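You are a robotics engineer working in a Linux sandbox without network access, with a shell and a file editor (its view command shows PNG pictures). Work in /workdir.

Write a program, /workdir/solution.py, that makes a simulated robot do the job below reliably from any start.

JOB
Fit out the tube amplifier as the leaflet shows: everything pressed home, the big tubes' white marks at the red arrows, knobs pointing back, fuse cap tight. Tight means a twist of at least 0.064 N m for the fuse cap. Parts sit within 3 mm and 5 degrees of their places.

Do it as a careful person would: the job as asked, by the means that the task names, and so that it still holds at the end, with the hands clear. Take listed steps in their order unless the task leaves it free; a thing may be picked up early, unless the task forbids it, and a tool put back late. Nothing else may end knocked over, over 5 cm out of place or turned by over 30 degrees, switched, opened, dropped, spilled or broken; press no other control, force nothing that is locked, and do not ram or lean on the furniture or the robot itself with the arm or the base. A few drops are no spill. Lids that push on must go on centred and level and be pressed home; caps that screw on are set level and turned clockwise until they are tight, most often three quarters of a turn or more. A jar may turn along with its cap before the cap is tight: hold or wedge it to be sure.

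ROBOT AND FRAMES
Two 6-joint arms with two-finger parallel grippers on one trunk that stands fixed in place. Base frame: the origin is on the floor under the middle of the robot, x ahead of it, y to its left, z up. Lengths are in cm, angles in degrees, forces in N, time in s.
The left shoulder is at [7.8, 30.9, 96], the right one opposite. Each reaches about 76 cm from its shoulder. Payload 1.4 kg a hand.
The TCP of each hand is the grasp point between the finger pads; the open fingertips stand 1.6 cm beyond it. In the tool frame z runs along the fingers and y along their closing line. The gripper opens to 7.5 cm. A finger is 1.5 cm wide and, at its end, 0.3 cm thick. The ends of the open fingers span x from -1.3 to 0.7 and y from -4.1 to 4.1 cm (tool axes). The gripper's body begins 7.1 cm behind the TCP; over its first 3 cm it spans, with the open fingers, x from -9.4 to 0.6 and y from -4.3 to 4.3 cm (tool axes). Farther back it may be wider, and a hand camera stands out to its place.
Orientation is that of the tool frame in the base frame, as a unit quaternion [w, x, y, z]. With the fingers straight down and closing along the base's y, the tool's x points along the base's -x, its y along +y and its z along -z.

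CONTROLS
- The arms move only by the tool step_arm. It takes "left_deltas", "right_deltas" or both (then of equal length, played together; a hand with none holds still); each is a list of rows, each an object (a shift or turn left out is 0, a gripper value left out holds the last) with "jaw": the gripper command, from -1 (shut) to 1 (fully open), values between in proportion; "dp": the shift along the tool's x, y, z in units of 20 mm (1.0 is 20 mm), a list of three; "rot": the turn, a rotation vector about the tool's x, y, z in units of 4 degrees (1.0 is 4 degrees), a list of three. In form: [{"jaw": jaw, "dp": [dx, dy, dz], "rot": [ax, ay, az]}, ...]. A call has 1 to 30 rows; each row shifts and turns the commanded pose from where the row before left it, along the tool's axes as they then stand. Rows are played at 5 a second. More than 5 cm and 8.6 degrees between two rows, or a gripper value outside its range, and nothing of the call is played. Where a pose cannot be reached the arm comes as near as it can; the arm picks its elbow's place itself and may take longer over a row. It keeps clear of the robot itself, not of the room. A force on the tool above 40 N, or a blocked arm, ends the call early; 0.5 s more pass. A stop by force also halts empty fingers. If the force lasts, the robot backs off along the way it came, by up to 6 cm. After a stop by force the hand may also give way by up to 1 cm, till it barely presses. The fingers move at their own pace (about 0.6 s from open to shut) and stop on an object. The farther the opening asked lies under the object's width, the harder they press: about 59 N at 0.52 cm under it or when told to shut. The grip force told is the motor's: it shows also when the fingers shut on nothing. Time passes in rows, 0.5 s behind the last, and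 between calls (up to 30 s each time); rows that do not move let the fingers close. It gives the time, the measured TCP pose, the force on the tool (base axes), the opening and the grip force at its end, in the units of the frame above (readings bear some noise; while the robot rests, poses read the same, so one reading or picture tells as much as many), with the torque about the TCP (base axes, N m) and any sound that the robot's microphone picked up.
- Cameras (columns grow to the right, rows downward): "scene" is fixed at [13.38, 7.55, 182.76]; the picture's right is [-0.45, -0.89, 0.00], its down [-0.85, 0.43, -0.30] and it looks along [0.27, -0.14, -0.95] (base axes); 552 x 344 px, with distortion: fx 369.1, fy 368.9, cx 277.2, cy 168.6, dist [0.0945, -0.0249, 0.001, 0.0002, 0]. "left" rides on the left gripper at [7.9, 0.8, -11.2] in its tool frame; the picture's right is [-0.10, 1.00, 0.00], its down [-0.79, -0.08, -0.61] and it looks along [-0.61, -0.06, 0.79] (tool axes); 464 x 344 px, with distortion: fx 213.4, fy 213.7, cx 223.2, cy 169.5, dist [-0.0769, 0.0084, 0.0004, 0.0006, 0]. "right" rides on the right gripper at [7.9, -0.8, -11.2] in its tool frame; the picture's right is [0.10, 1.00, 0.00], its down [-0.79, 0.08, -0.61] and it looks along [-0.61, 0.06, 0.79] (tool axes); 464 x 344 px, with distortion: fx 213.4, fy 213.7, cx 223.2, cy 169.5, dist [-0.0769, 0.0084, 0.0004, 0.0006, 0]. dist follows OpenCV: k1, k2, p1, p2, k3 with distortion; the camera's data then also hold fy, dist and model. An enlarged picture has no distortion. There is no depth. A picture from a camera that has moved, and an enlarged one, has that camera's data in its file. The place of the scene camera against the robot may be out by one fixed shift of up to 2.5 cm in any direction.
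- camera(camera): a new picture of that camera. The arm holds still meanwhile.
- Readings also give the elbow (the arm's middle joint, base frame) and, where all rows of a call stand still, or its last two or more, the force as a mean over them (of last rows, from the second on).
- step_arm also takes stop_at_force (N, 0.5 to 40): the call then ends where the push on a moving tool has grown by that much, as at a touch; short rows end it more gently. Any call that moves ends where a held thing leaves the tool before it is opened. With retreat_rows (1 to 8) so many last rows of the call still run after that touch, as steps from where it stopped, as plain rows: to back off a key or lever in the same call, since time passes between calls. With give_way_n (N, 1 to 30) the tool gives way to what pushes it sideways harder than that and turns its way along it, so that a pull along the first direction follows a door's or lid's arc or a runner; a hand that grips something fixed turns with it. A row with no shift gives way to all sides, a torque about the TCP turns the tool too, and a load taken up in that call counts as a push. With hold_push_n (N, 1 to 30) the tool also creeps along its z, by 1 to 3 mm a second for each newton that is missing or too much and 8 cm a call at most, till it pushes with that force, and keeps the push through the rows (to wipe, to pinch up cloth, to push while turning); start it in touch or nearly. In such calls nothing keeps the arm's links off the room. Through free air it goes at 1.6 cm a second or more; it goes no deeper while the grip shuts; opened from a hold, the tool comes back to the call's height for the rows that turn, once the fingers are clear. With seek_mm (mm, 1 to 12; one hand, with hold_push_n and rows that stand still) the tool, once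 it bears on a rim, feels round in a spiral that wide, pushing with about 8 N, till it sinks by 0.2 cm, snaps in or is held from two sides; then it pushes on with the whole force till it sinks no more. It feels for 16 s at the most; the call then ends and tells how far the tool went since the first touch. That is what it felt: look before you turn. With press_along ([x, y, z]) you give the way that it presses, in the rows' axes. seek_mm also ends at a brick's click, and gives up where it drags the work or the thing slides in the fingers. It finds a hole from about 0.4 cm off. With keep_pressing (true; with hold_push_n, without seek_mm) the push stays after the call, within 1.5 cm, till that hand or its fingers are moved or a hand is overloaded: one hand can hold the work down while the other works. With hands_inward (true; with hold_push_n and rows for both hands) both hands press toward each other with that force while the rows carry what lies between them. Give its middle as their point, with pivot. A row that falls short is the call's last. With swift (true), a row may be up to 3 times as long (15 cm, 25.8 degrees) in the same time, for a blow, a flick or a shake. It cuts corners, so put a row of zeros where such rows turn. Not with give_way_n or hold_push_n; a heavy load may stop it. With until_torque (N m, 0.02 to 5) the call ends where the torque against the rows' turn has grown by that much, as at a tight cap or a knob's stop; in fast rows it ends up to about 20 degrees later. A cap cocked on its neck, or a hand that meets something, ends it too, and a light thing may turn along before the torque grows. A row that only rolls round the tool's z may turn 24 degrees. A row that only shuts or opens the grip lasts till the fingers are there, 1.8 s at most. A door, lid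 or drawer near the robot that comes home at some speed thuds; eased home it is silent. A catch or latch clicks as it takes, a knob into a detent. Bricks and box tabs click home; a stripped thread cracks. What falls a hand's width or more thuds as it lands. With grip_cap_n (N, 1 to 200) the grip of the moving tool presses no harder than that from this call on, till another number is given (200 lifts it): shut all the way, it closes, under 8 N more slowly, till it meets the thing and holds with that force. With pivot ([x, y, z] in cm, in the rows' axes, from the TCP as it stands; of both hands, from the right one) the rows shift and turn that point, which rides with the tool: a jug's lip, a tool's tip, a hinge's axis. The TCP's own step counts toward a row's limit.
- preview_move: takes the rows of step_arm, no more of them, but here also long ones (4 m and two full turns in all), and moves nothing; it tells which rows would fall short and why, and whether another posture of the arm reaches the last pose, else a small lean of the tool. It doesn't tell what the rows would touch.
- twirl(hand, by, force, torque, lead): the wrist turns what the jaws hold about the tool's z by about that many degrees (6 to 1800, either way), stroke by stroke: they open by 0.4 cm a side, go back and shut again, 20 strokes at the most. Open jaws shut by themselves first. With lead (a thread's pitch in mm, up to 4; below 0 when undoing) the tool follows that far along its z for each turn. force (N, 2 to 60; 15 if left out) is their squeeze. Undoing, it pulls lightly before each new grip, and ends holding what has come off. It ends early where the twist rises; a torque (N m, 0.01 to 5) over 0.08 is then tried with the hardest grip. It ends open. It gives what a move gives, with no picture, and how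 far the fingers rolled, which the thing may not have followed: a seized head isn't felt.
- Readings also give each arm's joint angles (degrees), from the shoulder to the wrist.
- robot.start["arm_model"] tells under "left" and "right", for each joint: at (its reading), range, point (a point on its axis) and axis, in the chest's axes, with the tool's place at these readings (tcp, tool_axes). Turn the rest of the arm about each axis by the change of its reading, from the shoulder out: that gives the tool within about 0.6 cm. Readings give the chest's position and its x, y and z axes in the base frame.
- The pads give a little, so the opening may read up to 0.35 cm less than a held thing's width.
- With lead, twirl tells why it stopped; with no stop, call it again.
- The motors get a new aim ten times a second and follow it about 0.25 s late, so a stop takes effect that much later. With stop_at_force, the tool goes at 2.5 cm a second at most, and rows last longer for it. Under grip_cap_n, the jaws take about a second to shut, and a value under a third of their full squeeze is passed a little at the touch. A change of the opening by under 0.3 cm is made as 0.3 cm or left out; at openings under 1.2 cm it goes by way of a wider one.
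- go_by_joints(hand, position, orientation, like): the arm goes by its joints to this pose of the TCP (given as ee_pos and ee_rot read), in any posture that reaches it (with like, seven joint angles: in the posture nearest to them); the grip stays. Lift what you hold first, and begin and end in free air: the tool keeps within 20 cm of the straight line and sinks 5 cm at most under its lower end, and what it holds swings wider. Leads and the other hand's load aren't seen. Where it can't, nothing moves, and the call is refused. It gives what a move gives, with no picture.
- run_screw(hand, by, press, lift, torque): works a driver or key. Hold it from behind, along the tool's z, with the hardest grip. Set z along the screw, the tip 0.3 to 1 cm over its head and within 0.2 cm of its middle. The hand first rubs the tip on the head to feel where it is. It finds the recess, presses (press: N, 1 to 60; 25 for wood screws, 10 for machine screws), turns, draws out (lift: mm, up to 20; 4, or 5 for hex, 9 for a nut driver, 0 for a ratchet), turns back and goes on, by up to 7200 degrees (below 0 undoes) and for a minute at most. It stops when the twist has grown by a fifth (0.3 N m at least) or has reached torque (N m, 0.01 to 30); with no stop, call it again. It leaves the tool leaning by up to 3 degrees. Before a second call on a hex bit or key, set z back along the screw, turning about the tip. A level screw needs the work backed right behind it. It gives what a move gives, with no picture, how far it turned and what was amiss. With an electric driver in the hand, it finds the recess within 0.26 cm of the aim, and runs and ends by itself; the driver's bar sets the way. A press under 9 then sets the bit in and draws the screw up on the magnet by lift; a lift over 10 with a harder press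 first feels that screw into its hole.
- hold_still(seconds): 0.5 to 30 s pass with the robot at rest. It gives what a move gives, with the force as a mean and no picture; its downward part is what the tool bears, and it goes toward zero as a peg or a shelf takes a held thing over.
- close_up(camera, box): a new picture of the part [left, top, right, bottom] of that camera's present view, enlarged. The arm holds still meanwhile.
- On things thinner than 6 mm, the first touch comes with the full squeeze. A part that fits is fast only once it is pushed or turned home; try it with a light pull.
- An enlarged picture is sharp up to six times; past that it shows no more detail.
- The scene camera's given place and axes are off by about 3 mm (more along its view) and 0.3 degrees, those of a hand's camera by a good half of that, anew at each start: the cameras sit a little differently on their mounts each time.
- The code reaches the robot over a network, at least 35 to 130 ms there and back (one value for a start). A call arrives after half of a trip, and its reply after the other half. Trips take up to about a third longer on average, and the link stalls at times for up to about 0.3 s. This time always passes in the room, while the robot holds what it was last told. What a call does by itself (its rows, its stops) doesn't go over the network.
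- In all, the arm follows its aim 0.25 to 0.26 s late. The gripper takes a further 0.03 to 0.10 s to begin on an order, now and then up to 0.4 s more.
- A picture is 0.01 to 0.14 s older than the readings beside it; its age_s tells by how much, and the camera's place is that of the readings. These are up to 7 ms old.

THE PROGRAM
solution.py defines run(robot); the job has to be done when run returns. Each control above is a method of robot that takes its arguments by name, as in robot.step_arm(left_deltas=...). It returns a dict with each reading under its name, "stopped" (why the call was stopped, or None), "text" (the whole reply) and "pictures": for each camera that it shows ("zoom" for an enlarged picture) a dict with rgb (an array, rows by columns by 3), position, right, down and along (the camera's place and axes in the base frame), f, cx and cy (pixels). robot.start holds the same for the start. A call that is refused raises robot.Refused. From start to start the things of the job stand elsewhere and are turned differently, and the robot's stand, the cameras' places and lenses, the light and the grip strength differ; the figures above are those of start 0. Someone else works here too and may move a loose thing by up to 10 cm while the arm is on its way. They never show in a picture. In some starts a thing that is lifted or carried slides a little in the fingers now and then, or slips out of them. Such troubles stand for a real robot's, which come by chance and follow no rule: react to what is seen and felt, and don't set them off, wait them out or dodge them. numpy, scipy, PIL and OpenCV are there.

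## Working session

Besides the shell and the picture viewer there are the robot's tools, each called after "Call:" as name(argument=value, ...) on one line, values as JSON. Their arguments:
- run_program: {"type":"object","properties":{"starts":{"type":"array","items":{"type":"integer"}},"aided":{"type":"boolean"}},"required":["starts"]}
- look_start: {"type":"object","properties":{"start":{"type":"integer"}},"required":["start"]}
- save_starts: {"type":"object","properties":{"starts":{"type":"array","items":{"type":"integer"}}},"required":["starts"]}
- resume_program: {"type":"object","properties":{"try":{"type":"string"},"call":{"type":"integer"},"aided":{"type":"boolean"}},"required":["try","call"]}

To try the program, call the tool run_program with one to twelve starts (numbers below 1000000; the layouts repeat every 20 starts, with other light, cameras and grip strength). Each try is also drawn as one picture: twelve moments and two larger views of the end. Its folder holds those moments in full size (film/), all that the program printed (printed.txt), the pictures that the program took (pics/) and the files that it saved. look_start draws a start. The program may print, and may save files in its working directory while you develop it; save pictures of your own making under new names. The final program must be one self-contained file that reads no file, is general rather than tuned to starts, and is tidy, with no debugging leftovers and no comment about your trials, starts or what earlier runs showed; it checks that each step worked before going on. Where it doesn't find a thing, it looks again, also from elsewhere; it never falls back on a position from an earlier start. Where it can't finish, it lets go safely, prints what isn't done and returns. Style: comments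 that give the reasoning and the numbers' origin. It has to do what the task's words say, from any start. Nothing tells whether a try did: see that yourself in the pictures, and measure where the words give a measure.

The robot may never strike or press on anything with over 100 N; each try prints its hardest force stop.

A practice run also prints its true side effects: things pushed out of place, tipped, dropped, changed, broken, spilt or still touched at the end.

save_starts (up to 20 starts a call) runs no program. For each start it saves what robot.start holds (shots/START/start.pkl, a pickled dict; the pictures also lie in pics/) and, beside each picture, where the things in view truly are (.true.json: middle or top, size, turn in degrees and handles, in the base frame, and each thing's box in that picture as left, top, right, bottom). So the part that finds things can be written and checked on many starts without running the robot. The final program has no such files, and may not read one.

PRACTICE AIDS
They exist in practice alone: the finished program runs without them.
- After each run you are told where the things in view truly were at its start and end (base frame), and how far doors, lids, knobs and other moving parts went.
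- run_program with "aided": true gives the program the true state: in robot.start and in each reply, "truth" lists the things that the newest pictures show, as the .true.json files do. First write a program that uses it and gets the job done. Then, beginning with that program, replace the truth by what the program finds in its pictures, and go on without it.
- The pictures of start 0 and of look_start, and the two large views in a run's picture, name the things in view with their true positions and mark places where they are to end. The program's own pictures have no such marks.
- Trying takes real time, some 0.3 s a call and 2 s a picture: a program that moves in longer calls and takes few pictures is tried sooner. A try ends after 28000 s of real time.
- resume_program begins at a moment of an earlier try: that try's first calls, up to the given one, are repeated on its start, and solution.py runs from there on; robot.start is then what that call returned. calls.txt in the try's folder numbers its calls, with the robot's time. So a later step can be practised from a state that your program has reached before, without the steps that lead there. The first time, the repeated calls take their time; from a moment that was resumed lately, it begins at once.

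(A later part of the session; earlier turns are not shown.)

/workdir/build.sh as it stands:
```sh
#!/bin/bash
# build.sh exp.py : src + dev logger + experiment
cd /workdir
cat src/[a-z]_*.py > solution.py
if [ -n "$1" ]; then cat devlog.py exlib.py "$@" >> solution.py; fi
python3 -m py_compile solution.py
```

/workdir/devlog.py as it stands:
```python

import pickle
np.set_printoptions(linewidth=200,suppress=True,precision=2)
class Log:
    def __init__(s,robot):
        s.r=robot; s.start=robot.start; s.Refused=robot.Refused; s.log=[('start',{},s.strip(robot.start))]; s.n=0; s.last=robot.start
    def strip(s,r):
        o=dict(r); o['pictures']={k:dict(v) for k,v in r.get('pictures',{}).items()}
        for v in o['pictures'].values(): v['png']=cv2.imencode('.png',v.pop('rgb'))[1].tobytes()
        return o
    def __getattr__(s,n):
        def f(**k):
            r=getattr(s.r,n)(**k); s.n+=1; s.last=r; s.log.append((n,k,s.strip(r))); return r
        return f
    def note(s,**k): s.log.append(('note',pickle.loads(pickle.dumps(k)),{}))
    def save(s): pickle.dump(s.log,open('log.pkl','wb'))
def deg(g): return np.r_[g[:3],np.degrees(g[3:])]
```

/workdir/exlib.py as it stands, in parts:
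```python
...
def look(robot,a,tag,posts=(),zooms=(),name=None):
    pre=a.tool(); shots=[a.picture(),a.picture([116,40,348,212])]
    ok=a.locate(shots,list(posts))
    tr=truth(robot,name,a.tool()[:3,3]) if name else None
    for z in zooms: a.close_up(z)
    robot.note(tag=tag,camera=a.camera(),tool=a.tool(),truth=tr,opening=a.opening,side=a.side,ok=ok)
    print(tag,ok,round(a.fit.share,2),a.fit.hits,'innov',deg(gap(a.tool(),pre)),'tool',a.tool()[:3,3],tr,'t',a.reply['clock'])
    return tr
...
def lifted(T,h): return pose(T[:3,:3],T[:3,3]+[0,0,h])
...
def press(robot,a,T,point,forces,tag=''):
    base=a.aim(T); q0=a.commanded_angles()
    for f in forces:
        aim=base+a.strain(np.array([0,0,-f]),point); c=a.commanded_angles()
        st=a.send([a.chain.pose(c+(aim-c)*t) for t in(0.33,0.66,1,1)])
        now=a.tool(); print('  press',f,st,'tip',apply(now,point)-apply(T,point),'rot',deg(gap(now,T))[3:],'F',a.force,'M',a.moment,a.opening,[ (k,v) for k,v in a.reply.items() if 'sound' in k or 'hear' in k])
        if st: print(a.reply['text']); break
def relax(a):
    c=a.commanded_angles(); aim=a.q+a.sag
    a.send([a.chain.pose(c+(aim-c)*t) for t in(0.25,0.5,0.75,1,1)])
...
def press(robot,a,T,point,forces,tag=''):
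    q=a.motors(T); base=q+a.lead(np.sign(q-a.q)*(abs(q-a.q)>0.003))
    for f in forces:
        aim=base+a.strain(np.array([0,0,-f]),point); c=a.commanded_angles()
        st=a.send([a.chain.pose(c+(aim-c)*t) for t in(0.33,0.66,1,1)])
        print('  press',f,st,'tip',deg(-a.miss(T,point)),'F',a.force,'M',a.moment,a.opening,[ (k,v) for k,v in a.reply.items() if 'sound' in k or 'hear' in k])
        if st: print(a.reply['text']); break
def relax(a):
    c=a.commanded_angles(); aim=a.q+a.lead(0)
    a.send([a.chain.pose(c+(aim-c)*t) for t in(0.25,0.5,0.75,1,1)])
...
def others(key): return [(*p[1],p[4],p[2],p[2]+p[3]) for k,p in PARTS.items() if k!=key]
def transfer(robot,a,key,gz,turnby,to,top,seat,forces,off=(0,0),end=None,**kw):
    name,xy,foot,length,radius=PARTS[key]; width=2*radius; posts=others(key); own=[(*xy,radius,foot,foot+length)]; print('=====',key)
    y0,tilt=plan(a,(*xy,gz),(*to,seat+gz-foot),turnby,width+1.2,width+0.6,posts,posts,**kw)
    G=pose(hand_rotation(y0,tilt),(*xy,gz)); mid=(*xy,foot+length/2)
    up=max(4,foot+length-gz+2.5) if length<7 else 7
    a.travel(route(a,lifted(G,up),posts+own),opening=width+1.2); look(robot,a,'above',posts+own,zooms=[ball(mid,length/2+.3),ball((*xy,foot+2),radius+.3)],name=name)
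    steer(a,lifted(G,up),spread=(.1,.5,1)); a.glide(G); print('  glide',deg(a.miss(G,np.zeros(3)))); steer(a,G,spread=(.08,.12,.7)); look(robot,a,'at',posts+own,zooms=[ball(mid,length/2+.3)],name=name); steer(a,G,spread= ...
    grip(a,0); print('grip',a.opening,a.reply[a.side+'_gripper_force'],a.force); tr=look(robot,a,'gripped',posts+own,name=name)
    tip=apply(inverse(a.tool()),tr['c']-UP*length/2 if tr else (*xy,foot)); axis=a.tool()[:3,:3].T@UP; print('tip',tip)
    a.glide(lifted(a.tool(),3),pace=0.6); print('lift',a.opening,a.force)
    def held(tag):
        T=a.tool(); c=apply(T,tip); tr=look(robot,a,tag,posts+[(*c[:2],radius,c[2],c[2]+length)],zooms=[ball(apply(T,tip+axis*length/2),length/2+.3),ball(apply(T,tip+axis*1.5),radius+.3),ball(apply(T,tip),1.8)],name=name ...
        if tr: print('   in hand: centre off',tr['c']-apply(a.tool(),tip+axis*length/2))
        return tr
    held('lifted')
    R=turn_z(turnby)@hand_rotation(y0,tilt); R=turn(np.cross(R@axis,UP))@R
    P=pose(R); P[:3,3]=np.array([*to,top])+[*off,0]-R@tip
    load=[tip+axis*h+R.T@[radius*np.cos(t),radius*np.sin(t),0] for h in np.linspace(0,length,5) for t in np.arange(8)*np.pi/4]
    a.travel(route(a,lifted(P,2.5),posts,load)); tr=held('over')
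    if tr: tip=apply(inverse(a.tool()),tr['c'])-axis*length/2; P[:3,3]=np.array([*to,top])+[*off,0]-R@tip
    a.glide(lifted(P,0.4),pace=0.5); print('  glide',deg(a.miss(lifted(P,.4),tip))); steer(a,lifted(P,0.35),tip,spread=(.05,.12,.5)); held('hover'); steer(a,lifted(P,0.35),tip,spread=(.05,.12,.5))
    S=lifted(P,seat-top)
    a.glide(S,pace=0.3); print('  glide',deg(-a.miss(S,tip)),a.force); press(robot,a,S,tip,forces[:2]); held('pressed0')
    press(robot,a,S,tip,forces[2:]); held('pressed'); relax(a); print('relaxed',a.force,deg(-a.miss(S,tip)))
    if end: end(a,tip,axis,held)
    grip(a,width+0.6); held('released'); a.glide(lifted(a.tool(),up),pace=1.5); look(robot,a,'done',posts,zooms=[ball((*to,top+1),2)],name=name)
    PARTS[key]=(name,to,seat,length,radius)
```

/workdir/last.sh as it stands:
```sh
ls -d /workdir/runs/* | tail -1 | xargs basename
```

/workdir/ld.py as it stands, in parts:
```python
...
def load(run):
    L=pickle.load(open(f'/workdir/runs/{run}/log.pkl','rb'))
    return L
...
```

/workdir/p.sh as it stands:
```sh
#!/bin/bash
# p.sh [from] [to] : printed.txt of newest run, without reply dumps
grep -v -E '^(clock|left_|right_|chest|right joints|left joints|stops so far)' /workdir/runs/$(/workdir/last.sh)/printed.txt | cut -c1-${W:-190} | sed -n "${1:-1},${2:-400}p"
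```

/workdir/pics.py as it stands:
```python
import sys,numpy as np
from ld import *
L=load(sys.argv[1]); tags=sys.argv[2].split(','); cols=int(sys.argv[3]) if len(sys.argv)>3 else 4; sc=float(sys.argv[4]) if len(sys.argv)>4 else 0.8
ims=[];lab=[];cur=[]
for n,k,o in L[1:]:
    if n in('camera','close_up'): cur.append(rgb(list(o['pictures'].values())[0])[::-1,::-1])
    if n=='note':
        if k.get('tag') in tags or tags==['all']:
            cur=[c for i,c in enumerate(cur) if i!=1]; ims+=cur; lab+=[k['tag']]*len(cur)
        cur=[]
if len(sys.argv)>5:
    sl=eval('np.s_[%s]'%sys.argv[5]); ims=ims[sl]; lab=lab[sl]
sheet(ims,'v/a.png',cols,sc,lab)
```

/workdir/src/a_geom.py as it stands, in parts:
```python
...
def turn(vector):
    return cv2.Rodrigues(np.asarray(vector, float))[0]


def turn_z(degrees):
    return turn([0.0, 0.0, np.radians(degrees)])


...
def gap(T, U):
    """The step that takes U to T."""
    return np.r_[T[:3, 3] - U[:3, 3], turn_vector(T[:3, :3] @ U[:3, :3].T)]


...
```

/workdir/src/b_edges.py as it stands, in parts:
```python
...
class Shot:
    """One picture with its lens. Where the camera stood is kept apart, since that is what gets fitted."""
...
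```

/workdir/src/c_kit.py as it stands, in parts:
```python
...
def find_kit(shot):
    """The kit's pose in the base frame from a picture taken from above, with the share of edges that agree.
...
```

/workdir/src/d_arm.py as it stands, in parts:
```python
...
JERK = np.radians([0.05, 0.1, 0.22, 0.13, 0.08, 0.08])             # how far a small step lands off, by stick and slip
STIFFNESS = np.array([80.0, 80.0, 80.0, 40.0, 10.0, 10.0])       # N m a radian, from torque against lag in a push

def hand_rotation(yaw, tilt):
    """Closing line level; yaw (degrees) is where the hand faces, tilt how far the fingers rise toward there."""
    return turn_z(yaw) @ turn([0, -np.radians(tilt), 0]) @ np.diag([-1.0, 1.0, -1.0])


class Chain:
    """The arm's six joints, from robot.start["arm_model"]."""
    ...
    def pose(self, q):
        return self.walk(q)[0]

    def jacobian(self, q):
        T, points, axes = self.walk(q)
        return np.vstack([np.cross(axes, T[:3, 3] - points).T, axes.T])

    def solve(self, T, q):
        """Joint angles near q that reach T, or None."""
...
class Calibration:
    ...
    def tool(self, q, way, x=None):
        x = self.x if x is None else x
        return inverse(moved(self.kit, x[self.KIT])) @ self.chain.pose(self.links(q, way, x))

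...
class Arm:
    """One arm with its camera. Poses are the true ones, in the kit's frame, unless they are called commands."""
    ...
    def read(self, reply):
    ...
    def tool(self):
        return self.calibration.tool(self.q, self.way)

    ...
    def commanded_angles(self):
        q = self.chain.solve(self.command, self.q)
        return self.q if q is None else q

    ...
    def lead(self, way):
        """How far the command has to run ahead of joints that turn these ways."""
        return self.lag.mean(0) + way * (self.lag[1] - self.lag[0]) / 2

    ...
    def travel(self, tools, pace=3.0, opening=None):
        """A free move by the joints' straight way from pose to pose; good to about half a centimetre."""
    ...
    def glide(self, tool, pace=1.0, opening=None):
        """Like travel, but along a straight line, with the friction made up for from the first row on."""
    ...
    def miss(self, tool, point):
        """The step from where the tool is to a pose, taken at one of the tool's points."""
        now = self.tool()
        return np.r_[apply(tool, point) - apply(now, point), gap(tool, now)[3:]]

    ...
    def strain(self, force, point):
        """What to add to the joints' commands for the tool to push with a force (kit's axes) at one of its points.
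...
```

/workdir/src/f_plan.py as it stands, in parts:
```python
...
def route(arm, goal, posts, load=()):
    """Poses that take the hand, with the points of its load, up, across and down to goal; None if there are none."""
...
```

View /workdir/v/a.png

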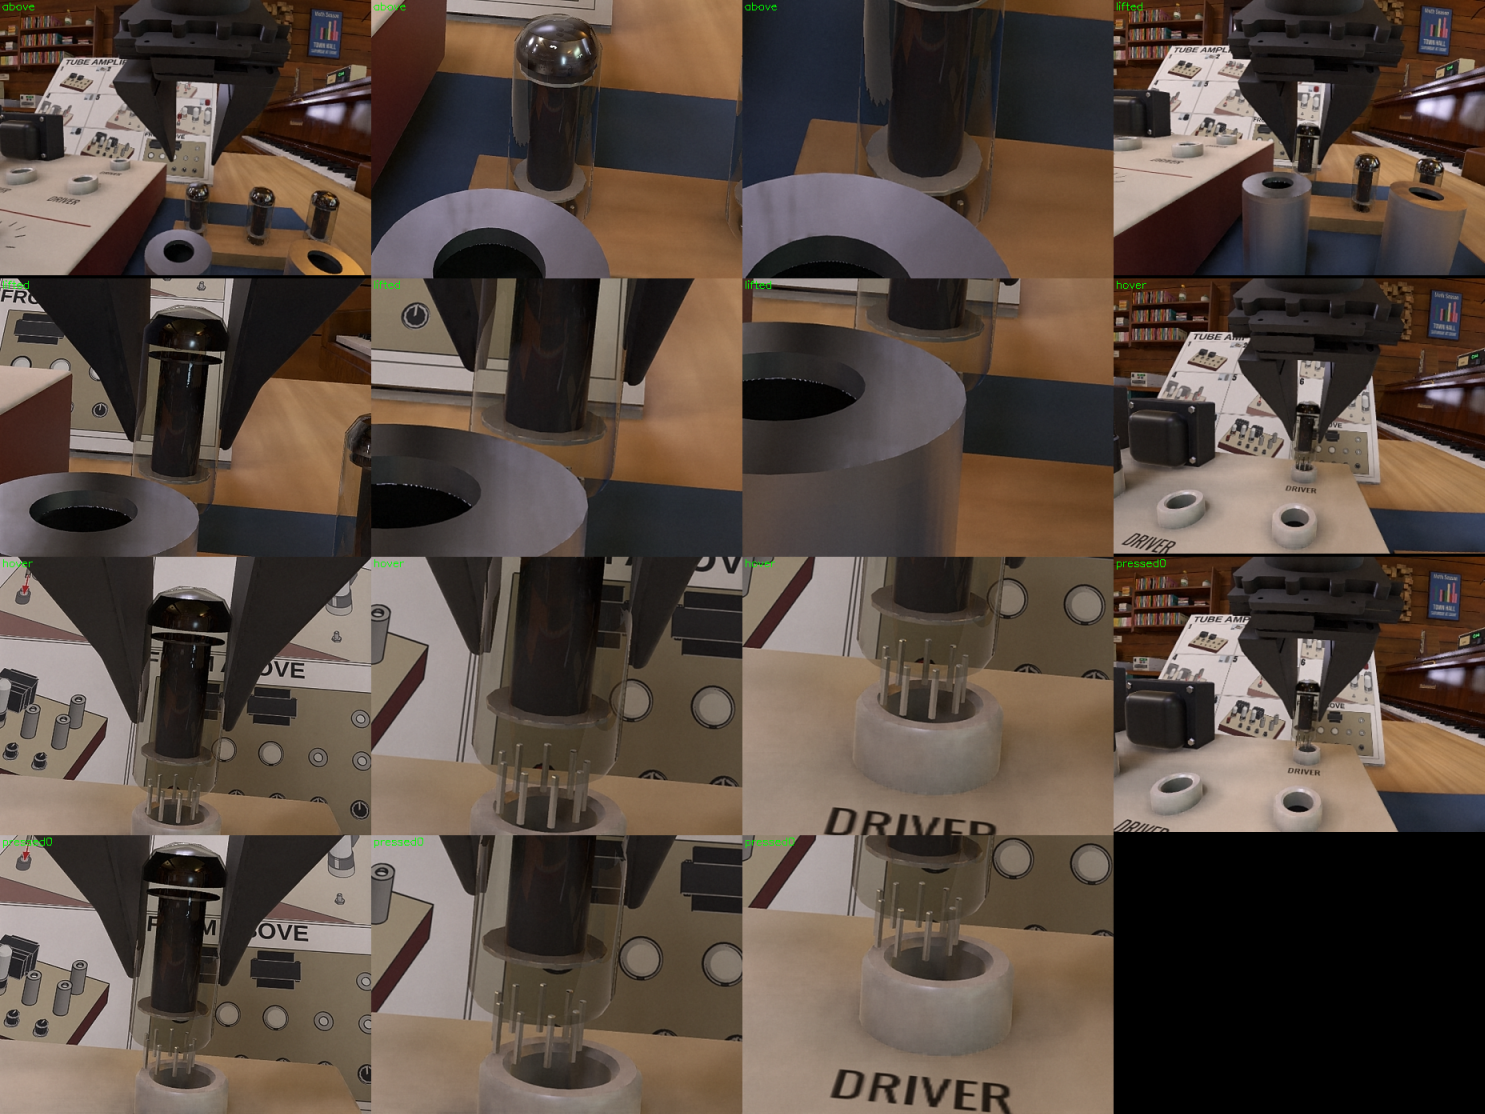

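```bash
cd /workdir && cat > t11.py <<'E'
import numpy as np,pickle,glob,sys
exec(''.join(open(f).read() for f in sorted(glob.glob('src/[a-z]_*.py'))))
from ld import *
np.set_printoptions(linewidth=200,suppress=True,precision=2)
L=load(sys.argv[1]); s=L[0][2]
chest = pose(np.array(s["chest axes"], float).T, s["chest position"])
for side in sys.argv[2].split(','):
  ch=Chain(s['arm_model'][side],chest)
  def rd(o):
    w,x,y,z=o[side+'_ee_rot']; return pose(Rotation.from_quat([x,y,z,w]).as_matrix(),o[side+'_ee_pos'])
  C=rd(s)
  for n,k,o in L[1:]:
    if n!='step_arm' or side+'_deltas' not in k: continue
    for r in k[side+'_deltas']: C=C@pose(turn(np.radians(r['rot'])*4),np.array(r['dp'])*2)
    told=np.radians(o[side+'_joint angles'])[ch.joints]; c=ch.solve(C,told)
    W=np.r_[np.array(o[side+'_wrist_force'])/100,o[side+'_moment']]; tau=-ch.jacobian(told).T@W; g=gap(C,rd(o))
    if o[side+'_wrist_force'][2]>float(sys.argv[3]) or o['stopped']: print(side,np.degrees(c-told),'tau',tau,'K',np.round(tau/(c-told)),'d %.1f a %.1f'%(np.linalg.norm(g[:3]),np.degrees(np.linalg.norm(g[3:]))),o[side+'_wrist_force'],o['stopped'] and 'STOP')
    if o['stopped']: C=rd(o)
E
python3 t11.py 011_start0 left,right 5
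```

```text
left [-0.15  1.09  0.43  0.35  0.12 -0.06] tau [ 0.25  3.15  1.85  0.44  0.02 -0.  ] K [-95. 165. 247.  73.   9.   1.] d 1.6 a 1.9 [-0.1, 0.5, 5.7] None
left [-0.15  2.43  1.    1.01  0.6  -0.1 ] tau [ 0.46  4.12  2.45  0.62  0.04 -0.02] K [-177.   97.  140.   35.    4.   11.] d 3.5 a 4.4 [0.1, 0.8, 7.4] None
left [-0.06  4.66  1.33  1.68  1.17 -0.08] tau [-0.58  5.58  2.26 -0.25  0.46 -0.18] K [556.  69.  97.  -8.  23. 126.] d 6.2 a 7.7 [-5.7, 2.1, 11.1] None
left [-0.16  5.9   2.09  2.04  1.4  -0.31] tau [ 0.13  6.52  2.85 -0.06  0.34 -0.11] K [-45.  63.  78.  -2.  14.  20.] d 8.1 a 10.0 [-5.1, 3.2, 12.7] None
left [ 0.04  7.04  2.86  2.59  1.92 -0.35] tau [ 0.13  8.9   4.29  0.34  0.42 -0.13] K [180.  72.  86.   8.  12.  21.] d 9.9 a 12.4 [-5.2, 3.2, 16.9] None
left [-0.06  8.27  3.31  3.14  2.31 -0.4 ] tau [-0.01 11.06  5.56  0.7   0.55 -0.1 ] K [ 7. 77. 96. 13. 14. 14.] d 11.7 a 14.7 [-5.5, 3.2, 20.7] None
left [-0.06  9.5   3.87  3.79  2.73 -0.33] tau [ 0.36 12.87  6.22  0.58  0.57 -0.1 ] K [-345.   78.   92.    9.   12.   17.] d 13.4 a 17.3 [-7.4, 5.0, 24.3] None
left [-0.16 10.03  4.93  3.95  3.08 -0.37] tau [-0.45 13.89  6.6   0.55  0.83 -0.15] K [162.  79.  77.   8.  15.  24.] d 14.8 a 19.1 [-9.1, 4.4, 26.3] None
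left [-0.06 12.14  5.83  4.49  4.03 -0.64] tau [-0.34  3.02  1.37  0.13  0.07  0.05] K [326.  14.  13.   2.   1.  -5.] d 17.6 a 22.6 [-2.9, 0.9, 5.5] STOP
right [-0.09  3.65  0.96  2.91 -0.63  0.22] tau [ 0.14  4.11  2.51  0.84 -0.19  0.  ] K [-89.  65. 149.  16.  17.   1.] d 5.4 a 7.4 [-0.6, -0.4, 7.2] None
right [-0.16  4.89  1.69  4.36 -1.13  0.2 ] tau [ 0.07  5.63  2.72  0.57 -0.28  0.03] K [-27.  66.  93.   8.  14.   8.] d 7.9 a 11.0 [-4.2, -1.4, 10.5] None
right [-0.06  6.07  2.42  5.21 -1.41  0.21] tau [-0.31  8.71  4.65  1.2  -0.34  0.14] K [313.  82. 110.  13.  14.  37.] d 9.9 a 13.7 [-4.5, -0.9, 16.0] None
right [-0.06  7.25  3.15  6.14 -1.79  0.42] tau [ 0.08  9.45  4.69  1.05 -0.54  0.09] K [-81.  75.  85.  10.  17.  13.] d 12.0 a 16.5 [-6.4, -2.0, 17.6] None
right [-0.16  8.43  3.78  7.08 -2.4   0.45] tau [-0.15 12.23  6.39  1.59 -0.62  0.2 ] K [53. 83. 97. 13. 15. 26.] d 14.0 a 19.4 [-6.7, -1.8, 22.6] None
right [-0.26 10.21  4.51  8.82 -3.46  0.8 ] tau [-0.    0.87  0.46  0.12 -0.09  0.02] K [1. 5. 6. 1. 1. 2.] d 16.9 a 23.6 [-0.5, -0.1, 1.6] STOP
```

```bash
cd /workdir && python3 - <<'E'
s=open('src/d_arm.py').read()
s=s.replace("np.array([80.0, 80.0, 80.0, 40.0, 10.0, 10.0])","np.array([80.0, 80.0, 80.0, 10.0, 10.0, 10.0])")
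open('src/d_arm.py','w').write(s)
s=open('exlib.py').read()
s=s.replace("aim=base+a.strain(np.array([0,0,-f]),point); c","aim=base+np.clip(a.strain(np.array([0,0,-f]),point),-0.15,0.15); c")
s=s.replace("off=(0,0),end=None,**kw","off=(0,0),end=None,ahead=0,**kw")
s=s.replace("G=pose(hand_rotation(y0,tilt),(*xy,gz));","G=pose(hand_rotation(y0,tilt),np.array((*xy,gz))-turn_z(y0)[:,0]*ahead);")
s=s.replace("a.glide(S,pace=0.3); print('  glide',deg(-a.miss(S,tip)),a.force); press(robot,a,S,tip,forces[:2]); held('pressed0')",
"""a.glide(lifted(P,-.12),pace=0.3); print('  glide',deg(-a.miss(S,tip)),a.force); press(robot,a,lifted(P,-.12),tip,[2,4]); held('pressed0')
    for i in range(12):
        h=-a.miss(S,tip)[2]
        if h<.1: break
        press(robot,a,lifted(S,max(0,h-.5)),tip,[3])
        if -a.miss(S,tip)[2]>h-.1: break
    S=lifted(S,max(0,-a.miss(S,tip)[2]-.4))""")
s=s.replace("press(robot,a,S,tip,forces[2:])","press(robot,a,S,tip,forces)")
s=s.replace("        if st: print(a.reply['text']); break\ndef relax(a):\n    c=a.commanded_angles(); aim=a.q+a.lead(0)","        if st or 'heard' in a.reply: break\ndef relax(a):\n    c=a.commanded_angles(); aim=a.q+a.lead(0)")
s=s.replace("print(tag,ok,round(a.fit.share,2),a.fit.hits,'innov',deg(gap(a.tool(),pre)),'tool',a.tool()[:3,3],tr,'t',a.reply['clock'])","print(tag,ok,round(a.fit.share,2),a.fit.hits,'inn',deg(gap(a.tool(),pre)),a.tool()[:3,3],tr and list(tr.values()),a.reply['clock'])")
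s=s.replace("'F',a.force,'M',a.moment,a.opening,[ (k,v) for k,v in a.reply.items() if 'sound' in k or 'hear' in k])","'F',a.force,a.reply.get('heard',''))")
open('exlib.py','w').write(s)
E
cat > e3.py <<'E'
def run(robot):
    robot=Log(robot)
    try:
        kit,_=find_kit(Shot(robot.start['pictures']['scene']))
        F=[6,9,12,15,18,21,24]
        a=Arm(robot,'right',kit); home=a.tool()
        a.travel([pose(hand_rotation(10,15),(-10,-15,18))]); look(robot,a,'first')
        transfer(robot,a,'d0',-1.0,0,(0,-12.5),0.82,0.1,F)
        transfer(robot,a,'s0',-0.8,0,(0,-12.5),5.2,0.0,F)
        transfer(robot,a,'k0',-2.95,-25,(-6.6,-1),1.5,0.1,F,ahead=.3)
        a.travel(route(a,home,others('')))
        a=Arm(robot,'left',kit); home=a.tool()
        a.travel([pose(hand_rotation(-20,15),(-12,20,18))]); look(robot,a,'first')
        transfer(robot,a,'r',-0.3,-35,(0,13),1.48,0.05,F)
        transfer(robot,a,'f',-1.45,0,(-6.6,13),2.13,0.3,[3],ahead=.4)
        transfer(robot,a,'c',-2.3,0,(-6.6,13),2.8,1.5,[3],ahead=.3)
    finally: robot.save()
E
./build.sh e3.py; python3 mock.py 2>&1 | cut -c1-150 | grep -E 'plan|MOCK|Err|mock|line'
```

```text
plan [ 1.63  1.18 72.71  0.   45.  ]
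plan [ 1.1   0.6  54.46  0.   35.  ]
plan [ 0.93  0.48 51.63 70.   45.  ]
plan [ 1.62  1.38 44.02 10.   30.  ]
plan [  0.78   0.36  46.83 -70.    45.  ]
plan [  1.47   1.    53.38 -50.    40.  ]
mock time 32.59388709068298
```

Call:
run_program(starts=[0], aided=true)

```text
start 0: the program ran to its end; ended at 339 s after 456 calls; force stops 0; side effects: none; picture: runs/012_start0/film.png
truly, at the start (base frame, cm): rectifier tube middle [53.0, 30.0, 79.6], turned -55.0 degrees; output tube middle [45.5, 22.5, 80.7], turned -140.0 degrees; output tube middle [45.5, 30.0, 80.7], turned -70.0 degrees; driver tube middle [59.5, -21.5, 78.6], turned -90.0 degrees; driver tube middle [59.5, -26.7, 78.6], turned -90.0 degrees; driver tube middle [59.5, -31.9, 78.6], turned -90.0 degrees; tube shield middle [52.0, -21.1, 78.4], turned -90.0 degrees; tube shield middle [52.0, -26.7, 78.4], turned -90.0 degrees; tube shield middle [52.0, -32.3, 78.4], turned -90.0 degrees; fuse cap middle [60.0, 24.0, 76.6], turned -90.0 degrees; pointer knob middle [43.7, -12.8, 76.4], turned -65.0 degrees; pointer knob middle [43.7, -18.6, 76.4], turned -130.0 degrees; pointer knob middle [43.7, -24.4, 76.4], turned -25.0 degrees; pointer knob middle [43.7, -30.2, 76.4], turned -105.0 degrees
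truly, at the end (base frame, cm): rectifier tube middle [58.0, 13.0, 84.5], turned -91.0 degrees; output tube middle [45.5, 22.5, 80.7], turned -140.0 degrees; driver tube middle [59.5, -26.7, 78.6], turned -90.0 degrees; driver tube middle [59.5, -31.9, 78.6], turned -90.0 degrees; tube shield middle [58.0, -12.5, 83.4], turned -91.0 degrees; tube shield middle [52.0, -26.7, 78.4], turned -90.0 degrees; tube shield middle [52.0, -32.3, 78.4], turned -90.0 degrees; fuse cap middle [51.2, 13.3, 83.4], turned -96.0 degrees; pointer knob middle [51.9, 0.8, 81.5], turned -6.0 degrees; pointer knob middle [43.7, -18.6, 76.4], turned -130.0 degrees; pointer knob middle [43.7, -24.4, 76.4], turned -25.0 degrees; pointer knob middle [43.7, -30.2, 76.4], turned -105.0 degrees; amplifier chassis middle [58.0, 0.0, 81.2], turned -90.0 degrees; amplifier kit board middle [55.0, 0.0, 75.7], turned -90.0 degrees; amplifier leaflet middle [84.7, -2.7, 87.8], turned -89.0 degrees; yellow band t-shirt middle [71.2, 50.8, 78.0], its own corners (two of the hem, then the upper outer ends) [[75.4, 53.4, 74.6], [71.5, 49.7, 74.6], [59.9, 53.5, 74.6], [68.2, 54.4, 74.6]], the middle of its top edge [68.0, 52.9, 80.3], 16% lying open
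.54]), -89.0, 0] 287.9
===== c
plan [  1.47   1.    51.81 -50.    40.  ]
above True 0.81 328 inn [ 0.04 -0.04  0.17 -0.09  0.02  0.09] [ 2.08 23.89  2.42] [array([ 2.  , 24.  , -3.86]), -90.0, 0] 292.9
  steer True 3 [ 0.02 -0.1   0.36  0.27 -0.44 -0.04]
  glide [-0.   -0.09 -0.15 -0.04 -0.18 -0.02]
  steer True 4 [ 0.06  0.04  0.07 -0.14 -0.23 -0.01]
at True 0.69 217 inn [-0.02  0.06 -0.09 -0.01  0.12  0.17] [ 1.73 24.24 -2.46] [array([ 2.  , 24.  , -3.86]), -90.0, 0] 303.2
  steer True 1 [ 0.03 -0.04  0.06 -0.24 -0.21 -0.23]
grip 1.96 59.0 [ 1.   0.6 -0.8]
gripped True 0.68 231 inn [-0.01 -0.02 -0.01 -0.05  0.04  0.  ] [ 1.86 24.26 -2.18] [array([ 2.2 , 24.1 , -3.76]), -90.0, 0] 305.9
tip [1.52 0.14 2.35]
lift 1.96 [ 0.  -0.2 -0.1]
lifted True 0.77 306 inn [-0.01  0.    0.04 -0.02  0.   -0.05] [ 1.76 24.25  0.76] [array([ 2.1 , 24.1 , -0.86]), -90.0, 0] 308.5
   in hand: centre off [-0.    0.01 -0.04]
over True 0.86 501 inn [ 0.03  0.01 -0.13  0.21 -0.09 -0.1 ] [-6.65 13.29  8.02] [array([-6.3 , 13.2 ,  6.44]), -90.0, 1] 313.3
   in hand: centre off [ 0.01  0.06 -0.01]
  glide [ 0.05  0.02 -0.05 -0.06  0.03 -0.02]
  steer True 4 [-0.02 -0.04  0.08 -0.24  0.04 -0.24]
hover True 0.83 433 inn [ 0.02  0.07 -0.09  0.06  0.02  0.03] [-6.91 13.2   5.76] [array([-6.6 , 13.1 ,  4.14]), -90.0, 0] 320.4
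   in hand: centre off [-0.03 -0.01 -0.04]
  steer True 4 [-0.02  0.01  0.16 -0.16  0.04 -0.15]
  glide [ 0.14 -0.03  1.38  0.01 -0.26 -0.03] [ 0.4 -0.2  0.8]
  press 2 None tip [-0.38  0.13 -0.32  0.36  0.83  0.01] F [-0.5  0.3  0.2] 
  press 4 None tip [-0.41  0.2  -0.56  0.54  0.95 -0.08] F [ 1.1 -0.4  2.4] 
pressed0 True 0.82 398 inn [ 0.05 -0.05  0.04 -0.03 -0.16 -0.02] [-7.25 13.23  4.95] [array([-7.  , 13.1 ,  3.34]), -90.0, 1] 329.6
   in hand: centre off [-0.07 -0.04 -0.02]
  press 3 None tip [-0.19  0.07  0.47  0.25  0.35  0.02] F [-0.7  1.1  5.6] 
  press 3 None tip [-0.17  0.1   0.4   0.23  0.31  0.06] F [-0.6  0.8  5.1] 
pressed True 0.83 404 inn [-0.01 -0.04  0.02 -0.08 -0.01 -0.06] [-7.11 13.15  4.93] [array([-6.8 , 13.  ,  3.34]), -90.0, 0] 332.8
   in hand: centre off [-0.02 -0.05 -0.01]
relaxed [-0.9 -0.5  0. ] [-0.11  0.02  0.5   0.05  0.14 -0.04]
released True 0.81 389 inn [-0.04  0.02 -0.08  0.03  0.12 -0.01] [-7.08 13.14  4.94] [array([-6.8 , 13.3 ,  2.94]), -96.0, 20] 336.2
   in hand: centre off [-0.05  0.26 -0.42]
done True 0.85 563 inn [ 0.    0.   -0.01  0.02  0.01  0.  ] [-7.04 13.16  8.95] [array([-6.8 , 13.3 ,  2.94]), -96.0, 20] 338.3
```

```bash
cd /workdir && ./p.sh 1 175 | grep -v -E '^(above|at |lifted|lift|tip|   in hand|done|first|plan)'
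```

```text
===== d0
  steer True 1 [ 0.02 -0.03  0.05  0.09 -0.37 -0.19]
  glide [ 0.01  0.05 -0.02  0.01 -0.08  0.2 ]
  steer True 0 [ 0.01  0.05 -0.02  0.01 -0.08  0.2 ]
  steer True 4 [0.03 0.04 0.05 0.13 0.2  0.16]
grip 1.94 59.1 [-0.4  0.1  0.4]
gripped True 0.77 100 inn [-0.04  0.01  0.02 -0.01  0.06  0.03] [  1.45 -21.49  -1.03] [array([  1.5 , -21.6 ,  -1.76]), -90.0, 1] 19.9
over True 0.94 255 inn [ 0.02 -0.09  0.06 -0.2  -0.05 -0.08] [ -0.31 -12.67   6.65] [array([ -0.2 , -12.8 ,   5.94]), -90.0, 1] 25.2
  glide [ 0.08 -0.06  0.07  0.19 -0.19  0.  ]
  steer False 8 [-0.05 -0.02  0.24  0.31  0.32  0.28]
hover True 0.93 260 inn [-0.04 -0.03 -0.05 -0.05  0.01 -0.01] [ -0.12 -12.36   4.29] [array([  0.  , -12.4 ,   3.54]), -90.0, 1] 37.0
  steer False 8 [-0.02 -0.04  0.19  0.37  0.44  0.02]
  glide [-0.08  0.04  0.7  -0.23 -0.01  0.07] [-2.3 -1.2  1.3]
  press 2 None tip [-0.11  0.1   0.06 -0.12  0.09  0.21] F [ 0.5 -0.2  1.1] 
  press 4 None tip [-0.19  0.07 -0.09 -0.19  0.27  0.23] F [ 1.6 -0.8  1.5] 
pressed0 True 0.92 261 inn [ 0.09 -0.16  0.08 -0.01 -0.15 -0.17] [ -0.2  -12.45   4.1 ] [array([ -0.1 , -12.5 ,   3.34]), -90.0, 0] 50.8
  press 3 None tip [-0.08 -0.08  0.05 -0.24  0.23  0.04] F [-0.2 -0.4  4.7] 
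  press 3 None tip [-0.05 -0.06  0.16 -0.23  0.16  0.03] F [-0.5  0.3  3.9] 
  press 6 None tip [-0.09 -0.05  0.03 -0.2   0.16  0.08] F [-2.8 -0.6  8.7] 
  press 9 None tip [-0.17 -0.04 -0.06 -0.16  0.33  0.07] F [-1.  -0.1  9.3] 
  press 12 None tip [-0.2  -0.04 -0.19 -0.18  0.4   0.14] F [-1.9 -0.1 13.9] 
  press 15 None tip [-0.3  -0.05 -0.33 -0.18  0.5   0.12] F [-2.2 -0.3 16. ] 
  press 18 None tip [-0.36 -0.07 -0.49 -0.18  0.56  0.05] F [-2.7 -0.5 18.7] snap
pressed True 0.85 233 inn [ 0.25 -0.05  0.56 -0.02 -0.87 -0.2 ] [ -0.19 -12.48   3.58] [array([  0.  , -12.5 ,   2.84]), -90.0, 0] 60.9
relaxed [-2.3 -1.1  1.3] [ 0.29 -0.18  0.6  -0.25 -1.28 -0.59]
released True 0.86 233 inn [-0.26  0.08 -0.61 -0.14  0.69  0.1 ] [ -0.17 -12.44   3.48] [array([  0.  , -12.5 ,   2.84]), -90.0, 0] 63.9
===== s0
  steer True 2 [ 0.05 -0.02  0.02  0.18 -0.18  0.16]
  glide [ 0.13 -0.    0.11 -0.06 -0.03 -0.08]
  steer True 1 [ 0.   -0.02  0.11 -0.09  0.23 -0.07]
  steer True 1 [-0.01 -0.    0.12 -0.19  0.28 -0.08]
grip 2.44 58.8 [1.4 1.1 0.6]
gripped True 0.71 236 inn [ 0.04 -0.02  0.07  0.   -0.1  -0.01] [ -5.9  -21.11  -0.81] [array([ -6.  , -21.1 ,  -2.06]), -90.0, 0] 81.8
over True 0.97 658 inn [ 0.14 -0.09  0.07 -0.12 -0.18 -0.14] [  0.27 -12.68  12.3 ] [array([  0.2 , -12.8 ,  10.94]), -90.0, 1] 87.4
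  glide [ 0.13  0.07  0.07  0.16 -0.15  0.  ]
  steer True 4 [ 0.    0.03 -0.02  0.25  0.36 -0.1 ]
hover True 0.95 678 inn [-0.03 -0.    0.03 -0.11 -0.03 -0.01] [  0.03 -12.4    9.97] [array([  0.  , -12.5 ,   8.64]), -90.0, 0] 94.7
  steer False 8 [ 0.23  0.05 -0.07  0.52  0.09 -0.41]
  glide [-0.12 -0.03  4.98  0.01  0.15 -0.05] [ 0.7 -0.2 -0.6]
  press 2 None tip [-0.14 -0.05 -0.19 -0.07  0.26  0.  ] F [ 0.3 -0.4  1. ] 
  press 4 None tip [-0.19 -0.09 -0.36 -0.2   0.47 -0.03] F [1.3 1.8 0.9] 
pressed0 True 0.93 668 inn [ 0.04 -0.   -0.01 -0.04 -0.07 -0.04] [ -0.03 -12.46   9.07] [array([ -0.1 , -12.6 ,   7.74]), -90.0, 0] 108.8
  press 3 None tip [-0.13 -0.09 -0.6  -0.3   0.63 -0.07] F [1.9 1.9 1.1] 
  press 3 None tip [-0.11 -0.09 -0.28 -0.25  0.35 -0.08] F [2.7 0.9 0.3] 
  press 3 None tip [-0.14 -0.09 -0.29 -0.19  0.17 -0.07] F [1.5 0.7 1.7] 
  press 3 None tip [-0.14 -0.08 -0.87 -0.23  0.41 -0.04] F [2.2 0.7 1.7] 
  press 3 None tip [-0.02 -0.04 -0.2  -0.2   0.35 -0.02] F [ 1.6 -0.1  6.2] 
  press 6 None tip [-0.11 -0.06 -0.22 -0.17  0.24 -0.07] F [0.6 0.8 4.9] 
  press 9 None tip [-0.14 -0.08 -0.3  -0.17  0.27 -0.15] F [ 2.4 -0.2  8.3] 
  press 12 None tip [-0.25 -0.1  -0.42 -0.17  0.29 -0.15] F [ 2.4  0.5 11.5] 
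  press 15 None tip [-0.41 -0.17 -0.5  -0.32  0.62 -0.19] F [ 1.   0.6 13.9] 
  press 18 None tip [-0.48 -0.2  -0.58 -0.38  0.78 -0.18] F [-0.4  0.  14. ] 
  press 21 None tip [-0.49 -0.21 -0.65 -0.38  0.81 -0.39] F [ 0.6 -0.4 18.9] 
  press 24 None tip [-0.56 -0.21 -0.87 -0.34  0.87 -0.34] F [ 0.2  0.4 19. ] snap
pressed True 0.89 599 inn [ 0.46  0.18  0.83  0.51 -1.22  0.11] [  0.05 -12.4    4.32] [array([  0.  , -12.5 ,   2.94]), -91.0, 0] 125.8
relaxed [-1.9 -1.   3.2] [ 0.42  0.18  0.46  0.61 -1.31 -0.08]
released True 0.89 565 inn [-0.37 -0.2  -0.69 -0.35  1.03 -0.2 ] [ -0.08 -12.47   4.02] [array([  0.  , -12.5 ,   2.94]), -91.0, 0] 129.3
===== k0
  steer True 1 [ 0.08  0.02  0.09  0.36  0.02 -0.05]
  glide [ 0.15 -0.    0.22  0.16 -0.42  0.17]
  steer True 2 [-0.04  0.01  0.02 -0.32  0.1  -0.03]
  steer True 1 [-0.04 -0.03 -0.04 -0.39  0.25 -0.21]
grip 2.0 58.8 [0.2 1.  0. ]
gripped True 0.81 117 inn [ 0.02 -0.05  0.    0.02 -0.03 -0.04] [-14.28 -13.2   -2.88] [array([-14.1 , -12.9 ,  -4.06]), -65.0, 0] 146.4
over True 0.89 515 inn [ 0.   -0.14 -0.19 -0.34  0.1  -0.01] [-6.8  -1.65  5.98] [array([-6.5 , -1.4 ,  4.84]), -90.0, 0] 152.3
  glide [ 0.07 -0.16 -0.07 -0.19 -0.22  0.09]
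  steer True 4 [ 0.01 -0.05  0.09  0.11  0.23  0.26]
hover True 0.89 444 inn [-0.01 -0.03  0.02 -0.03 -0.02  0.08] [-6.93 -1.24  3.91] [array([-6.6 , -1.  ,  2.74]), -90.0, 0] 159.2
  steer True 0 [ 0.02 -0.02  0.07  0.14  0.26  0.17]
  glide [ 0.02  0.14  1.35  0.09 -0.31  0.5 ] [-1.2 -0.3  1.7]
  press 2 None tip [-0.01  0.13  0.06  0.18 -0.1   0.15] F [-0.6  0.8  2.3] 
  press 4 None tip [-0.06  0.11  0.01  0.25  0.14 -0.14] F [0.5 1.6 3. ] 
pressed0 True 0.87 426 inn [ 0.03  0.02 -0.04  0.01 -0.02  0.02] [-6.94 -1.14  3.49] [array([-6.6 , -0.9 ,  2.34]), -90.0, 0] 163.7
  press 3 None tip [ 0.03  0.18  0.45  0.36 -0.14  0.03] F [-1.8 -0.4  6.7] 
  press 6 None tip [-0.03  0.14  0.31  0.13 -0.1   0.32] F [-2.3  0.   9. ] 
  press 9 None tip [-0.08  0.12  0.21  0.13 -0.03  0.27] F [-1.9 -1.2 14.7] 
  press 12 None tip [-0.21  0.12  0.07  0.22  0.11  0.42] F [-4.2 -3.1 18. ] 
  press 15 None tip [-0.19  0.14  0.01  0.31 -0.02  0.41] F [-4.7 -2.3 19.8] 
  press 18 None tip [-0.26  0.13 -0.1   0.37 -0.01  0.46] F [-6.4 -4.  22.9] 
  press 21 None tip [-0.41  0.09 -0.54  0.28  0.38  0.48] F [-6.9 -4.1 25.8] 
  press 24 None tip [-0.61 -0.03 -0.91  0.3   0.52  0.34] F [-7.2 -4.5 26.8] 
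pressed True 0.84 438 inn [ 0.59  0.19  1.37  0.96 -1.67  0.01] [-6.9  -1.12  3.5 ] [array([-6.6 , -0.8 ,  2.34]), -89.0, 1] 175.1
relaxed [-1.3 -1.4  1.3] [ 0.54  0.57  1.55  2.19 -2.49  0.49]
released True 0.85 420 inn [-0.37 -0.29 -1.01 -0.75  1.24 -0.1 ] [-6.83 -1.09  3.5 ] [array([-6.1 ,  0.8 ,  1.04]), -6.0, 95] 178.4
===== r
  steer True 3 [-0.01 -0.12  0.04  0.24  0.85 -0.06]
  glide [-0.01 -0.12 -0.11  0.07  0.32 -0.18]
  steer True 1 [-0.01 -0.   -0.11 -0.    0.36 -0.06]
  steer True 3 [-0.07  0.08 -0.02 -0.16  0.42  0.02]
grip 3.1 58.8 [-0.9  0.4  1.4]
gripped True 0.93 105 inn [ 0.02 -0.04 -0.01 -0.03 -0.04 -0.09] [-4.93 29.94 -0.3 ] [array([-5.  , 30.  , -0.86]), -55.0, 0] 207.3
over True 0.97 432 inn [ 0.51  0.24  0.32  0.24 -0.66 -0.03] [ 0.05 13.4   8.53] [array([ 0.  , 13.5 ,  7.84]), -90.0, 1] 213.0
  glide [ 0.16 -0.08  0.41 -0.27 -0.41 -0.21]
  steer False 8 [-0.01 -0.09  0.06 -0.4   0.32 -0.38]
hover True 0.94 398 inn [ 0.04  0.04  0.03  0.17 -0.15  0.1 ] [ 0.08 13.01  6.49] [array([ 0.  , 13.2 ,  5.74]), -90.0, 1] 224.8
  steer True 8 [-0.04  0.07  0.03 -0.26  0.37  0.12]
  glide [-0.07 -0.15  1.35 -0.01  0.09 -0.2 ] [ 0.  -0.1  0. ]
  press 2 None tip [-0.02 -0.16 -0.04 -0.01 -0.08 -0.26] F [ 0.7 -0.5  1.4] 
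  press 4 None tip [-0.05 -0.16 -0.5  -0.01  0.09 -0.18] F [1.3 0.4 0.5] 
pressed0 True 0.92 407 inn [ 0.09  0.05  0.    0.08 -0.14  0.08] [ 0.1  12.8   5.56] [array([ 0.  , 13.  ,  4.84]), -91.0, 0] 238.7
  press 3 None tip [ 0.07 -0.11 -0.15  0.05 -0.07 -0.1 ] F [1.7 0.2 2.9] 
  press 3 None tip [ 0.08 -0.13  0.15  0.02 -0.12 -0.09] F [ 1.9 -0.8  4.4] 
  press 6 None tip [ 0.05 -0.12  0.08 -0.03 -0.32 -0.12] F [ 1.5 -1.1  7. ] 
  press 9 None tip [ 0.01 -0.11 -0.01 -0.01 -0.23 -0.1 ] F [-2.4  1.5  9.4] 
  press 12 None tip [-0.01 -0.08 -0.05 -0.01 -0.23 -0.08] F [ 1.1  0.1 12.6] 
  press 15 None tip [-0.14 -0.05 -0.25  0.07  0.04 -0.11] F [ 1.  -0.4 14.3] snap
pressed True 0.91 388 inn [ 0.22 -0.08  0.34 -0.25 -0.56  0.1 ] [ 0.14 12.78  4.83] [array([ 0.  , 13.  ,  4.04]), -91.0, 0] 247.3
relaxed [-0.2  0.1  1. ] [ 0.42 -0.26  0.44 -0.45 -1.24  0.05]
released True 0.89 383 inn [-0.21  0.09 -0.43  0.24  0.61 -0.03] [ 0.14 12.78  4.75] [array([ 0.  , 13.  ,  4.04]), -91.0, 0] 250.4
===== f
  steer True 1 [-0.07  0.04 -0.27  0.13  0.25  0.39]
  glide [-0.    0.02  0.09  0.03 -0.04  0.17]
  steer True 0 [-0.    0.02  0.09  0.03 -0.04  0.17]
  steer True 0 [ 0.05  0.04  0.09 -0.03 -0.05  0.17]
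grip 0.48 59.2 [-0.7 -0.4  2.2]
gripped True 0.92 306 inn [-0.01  0.   -0.02  0.04  0.01  0.02] [-4.71 21.86 -1.56] [array([-4.5 , 21.5 , -3.46]), -90.0, 0] 264.4
```

```bash
cd /workdir && ./p.sh 175 205; python3 pics.py 012_start0 above,over,hover,pressed0,done 5 0.62 17:52
```

```text
lift 0.48 [-0.3  0.  -0.9]
lifted True 0.87 321 inn [-0.05  0.04 -0.03 -0.    0.17  0.08] [-4.72 21.9   1.5 ] [array([-4.4 , 21.5 , -0.46]), -89.0, 0] 266.7
   in hand: centre off [ 0.11 -0.04 -0.06]
over True 0.87 601 inn [-0.02 -0.02 -0.16  0.23  0.04 -0.1 ] [-7.03 13.27  8.01] [array([-6.8 , 13.  ,  6.04]), -90.0, 0] 269.4
   in hand: centre off [ 0.01  0.09 -0.07]
  glide [-0.07  0.04 -0.3   0.01  0.09 -0.15]
  steer True 1 [-0.01  0.02  0.04 -0.1  -0.16  0.11]
hover True 0.88 496 inn [-0.03 -0.06  0.03 -0.04 -0.02 -0.08] [-6.83 13.19  6.04] [array([-6.6 , 12.9 ,  4.14]), -90.0, 0] 272.8
   in hand: centre off [ 0.02 -0.02  0.07]
  steer True 1 [ 0.03  0.02  0.11 -0.08 -0.24  0.13]
  glide [ 0.14 -0.06  1.9  -0.02  0.05  0.03] [-0.1  0.1  0.1]
  press 2 None tip [-0.06 -0.02 -0.15 -0.    0.15  0.04] F [1.7 0.4 1. ] 
  press 4 None tip [-0.1   0.03 -0.26  0.11  0.14 -0.03] F [ 1.4 -1.   0.8] 
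pressed0 True 0.88 472 inn [ 0.05  0.06  0.01 -0.03 -0.05  0.08] [-6.87 13.35  5.33] [array([-6.6 , 13.  ,  3.34]), -89.0, 0] 278.5
   in hand: centre off [ 0.05 -0.08 -0.02]
  press 3 None tip [-0.01  0.08 -0.63  0.23  0.6   0.08] F [ 0.6 -0.5  0.6] 
  press 3 None tip [ 0.01  0.12 -0.1   0.35  0.33  0.14] F [ 1.5 -0.4  1.5] 
  press 3 None tip [ 0.02  0.1  -0.18  0.27  0.05  0.12] F [ 1.4 -0.5  2.6] 
pressed True 0.87 367 inn [-0.06 -0.02 -0.03  0.07  0.08 -0.02] [-6.87 13.33  3.66] [array([-6.6 , 13.  ,  1.74]), -89.0, 0] 283.1
   in hand: centre off [ 0.05 -0.07  0.05]
relaxed [-0.3  0.3 -0.3] [-0.02  0.08 -0.18  0.31  0.07  0.1 ]
released True 0.88 357 inn [-0.02  0.   -0.03  0.04  0.05  0.02] [-6.87 13.33  3.66] [array([-6.6 , 13.  ,  1.54]), -89.0, 0] 286.0
   in hand: centre off [ 0.05 -0.07 -0.15]
done True 0.89 552 inn [-0.01 -0.   -0.03 -0.    0.05 -0.03] [-7.09 13.38  7.46] [array([-6.6 , 13.  ,  1.54]), -89.0, 0] 287.9
===== c
plan [  1.47   1.    51.81 -50.    40.  ]
above True 0.81 328 inn [ 0.04 -0.04  0.17 -0.09  0.02  0.09] [ 2.08 23.89  2.42] [array([ 2.  , 24.  , -3.86]), -90.0, 0] 292.9
  steer True 3 [ 0.02 -0.1   0.36  0.27 -0.44 -0.04]
  glide [-0.   -0.09 -0.15 -0.04 -0.18 -0.02]
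  steer True 4 [ 0.06  0.04  0.07 -0.14 -0.23 -0.01]
at True 0.69 217 inn [-0.02  0.06 -0.09 -0.01  0.12  0.17] [ 1.73 24.24 -2.46] [array([ 2.  , 24.  , -3.86]), -90.0, 0] 303.2
```

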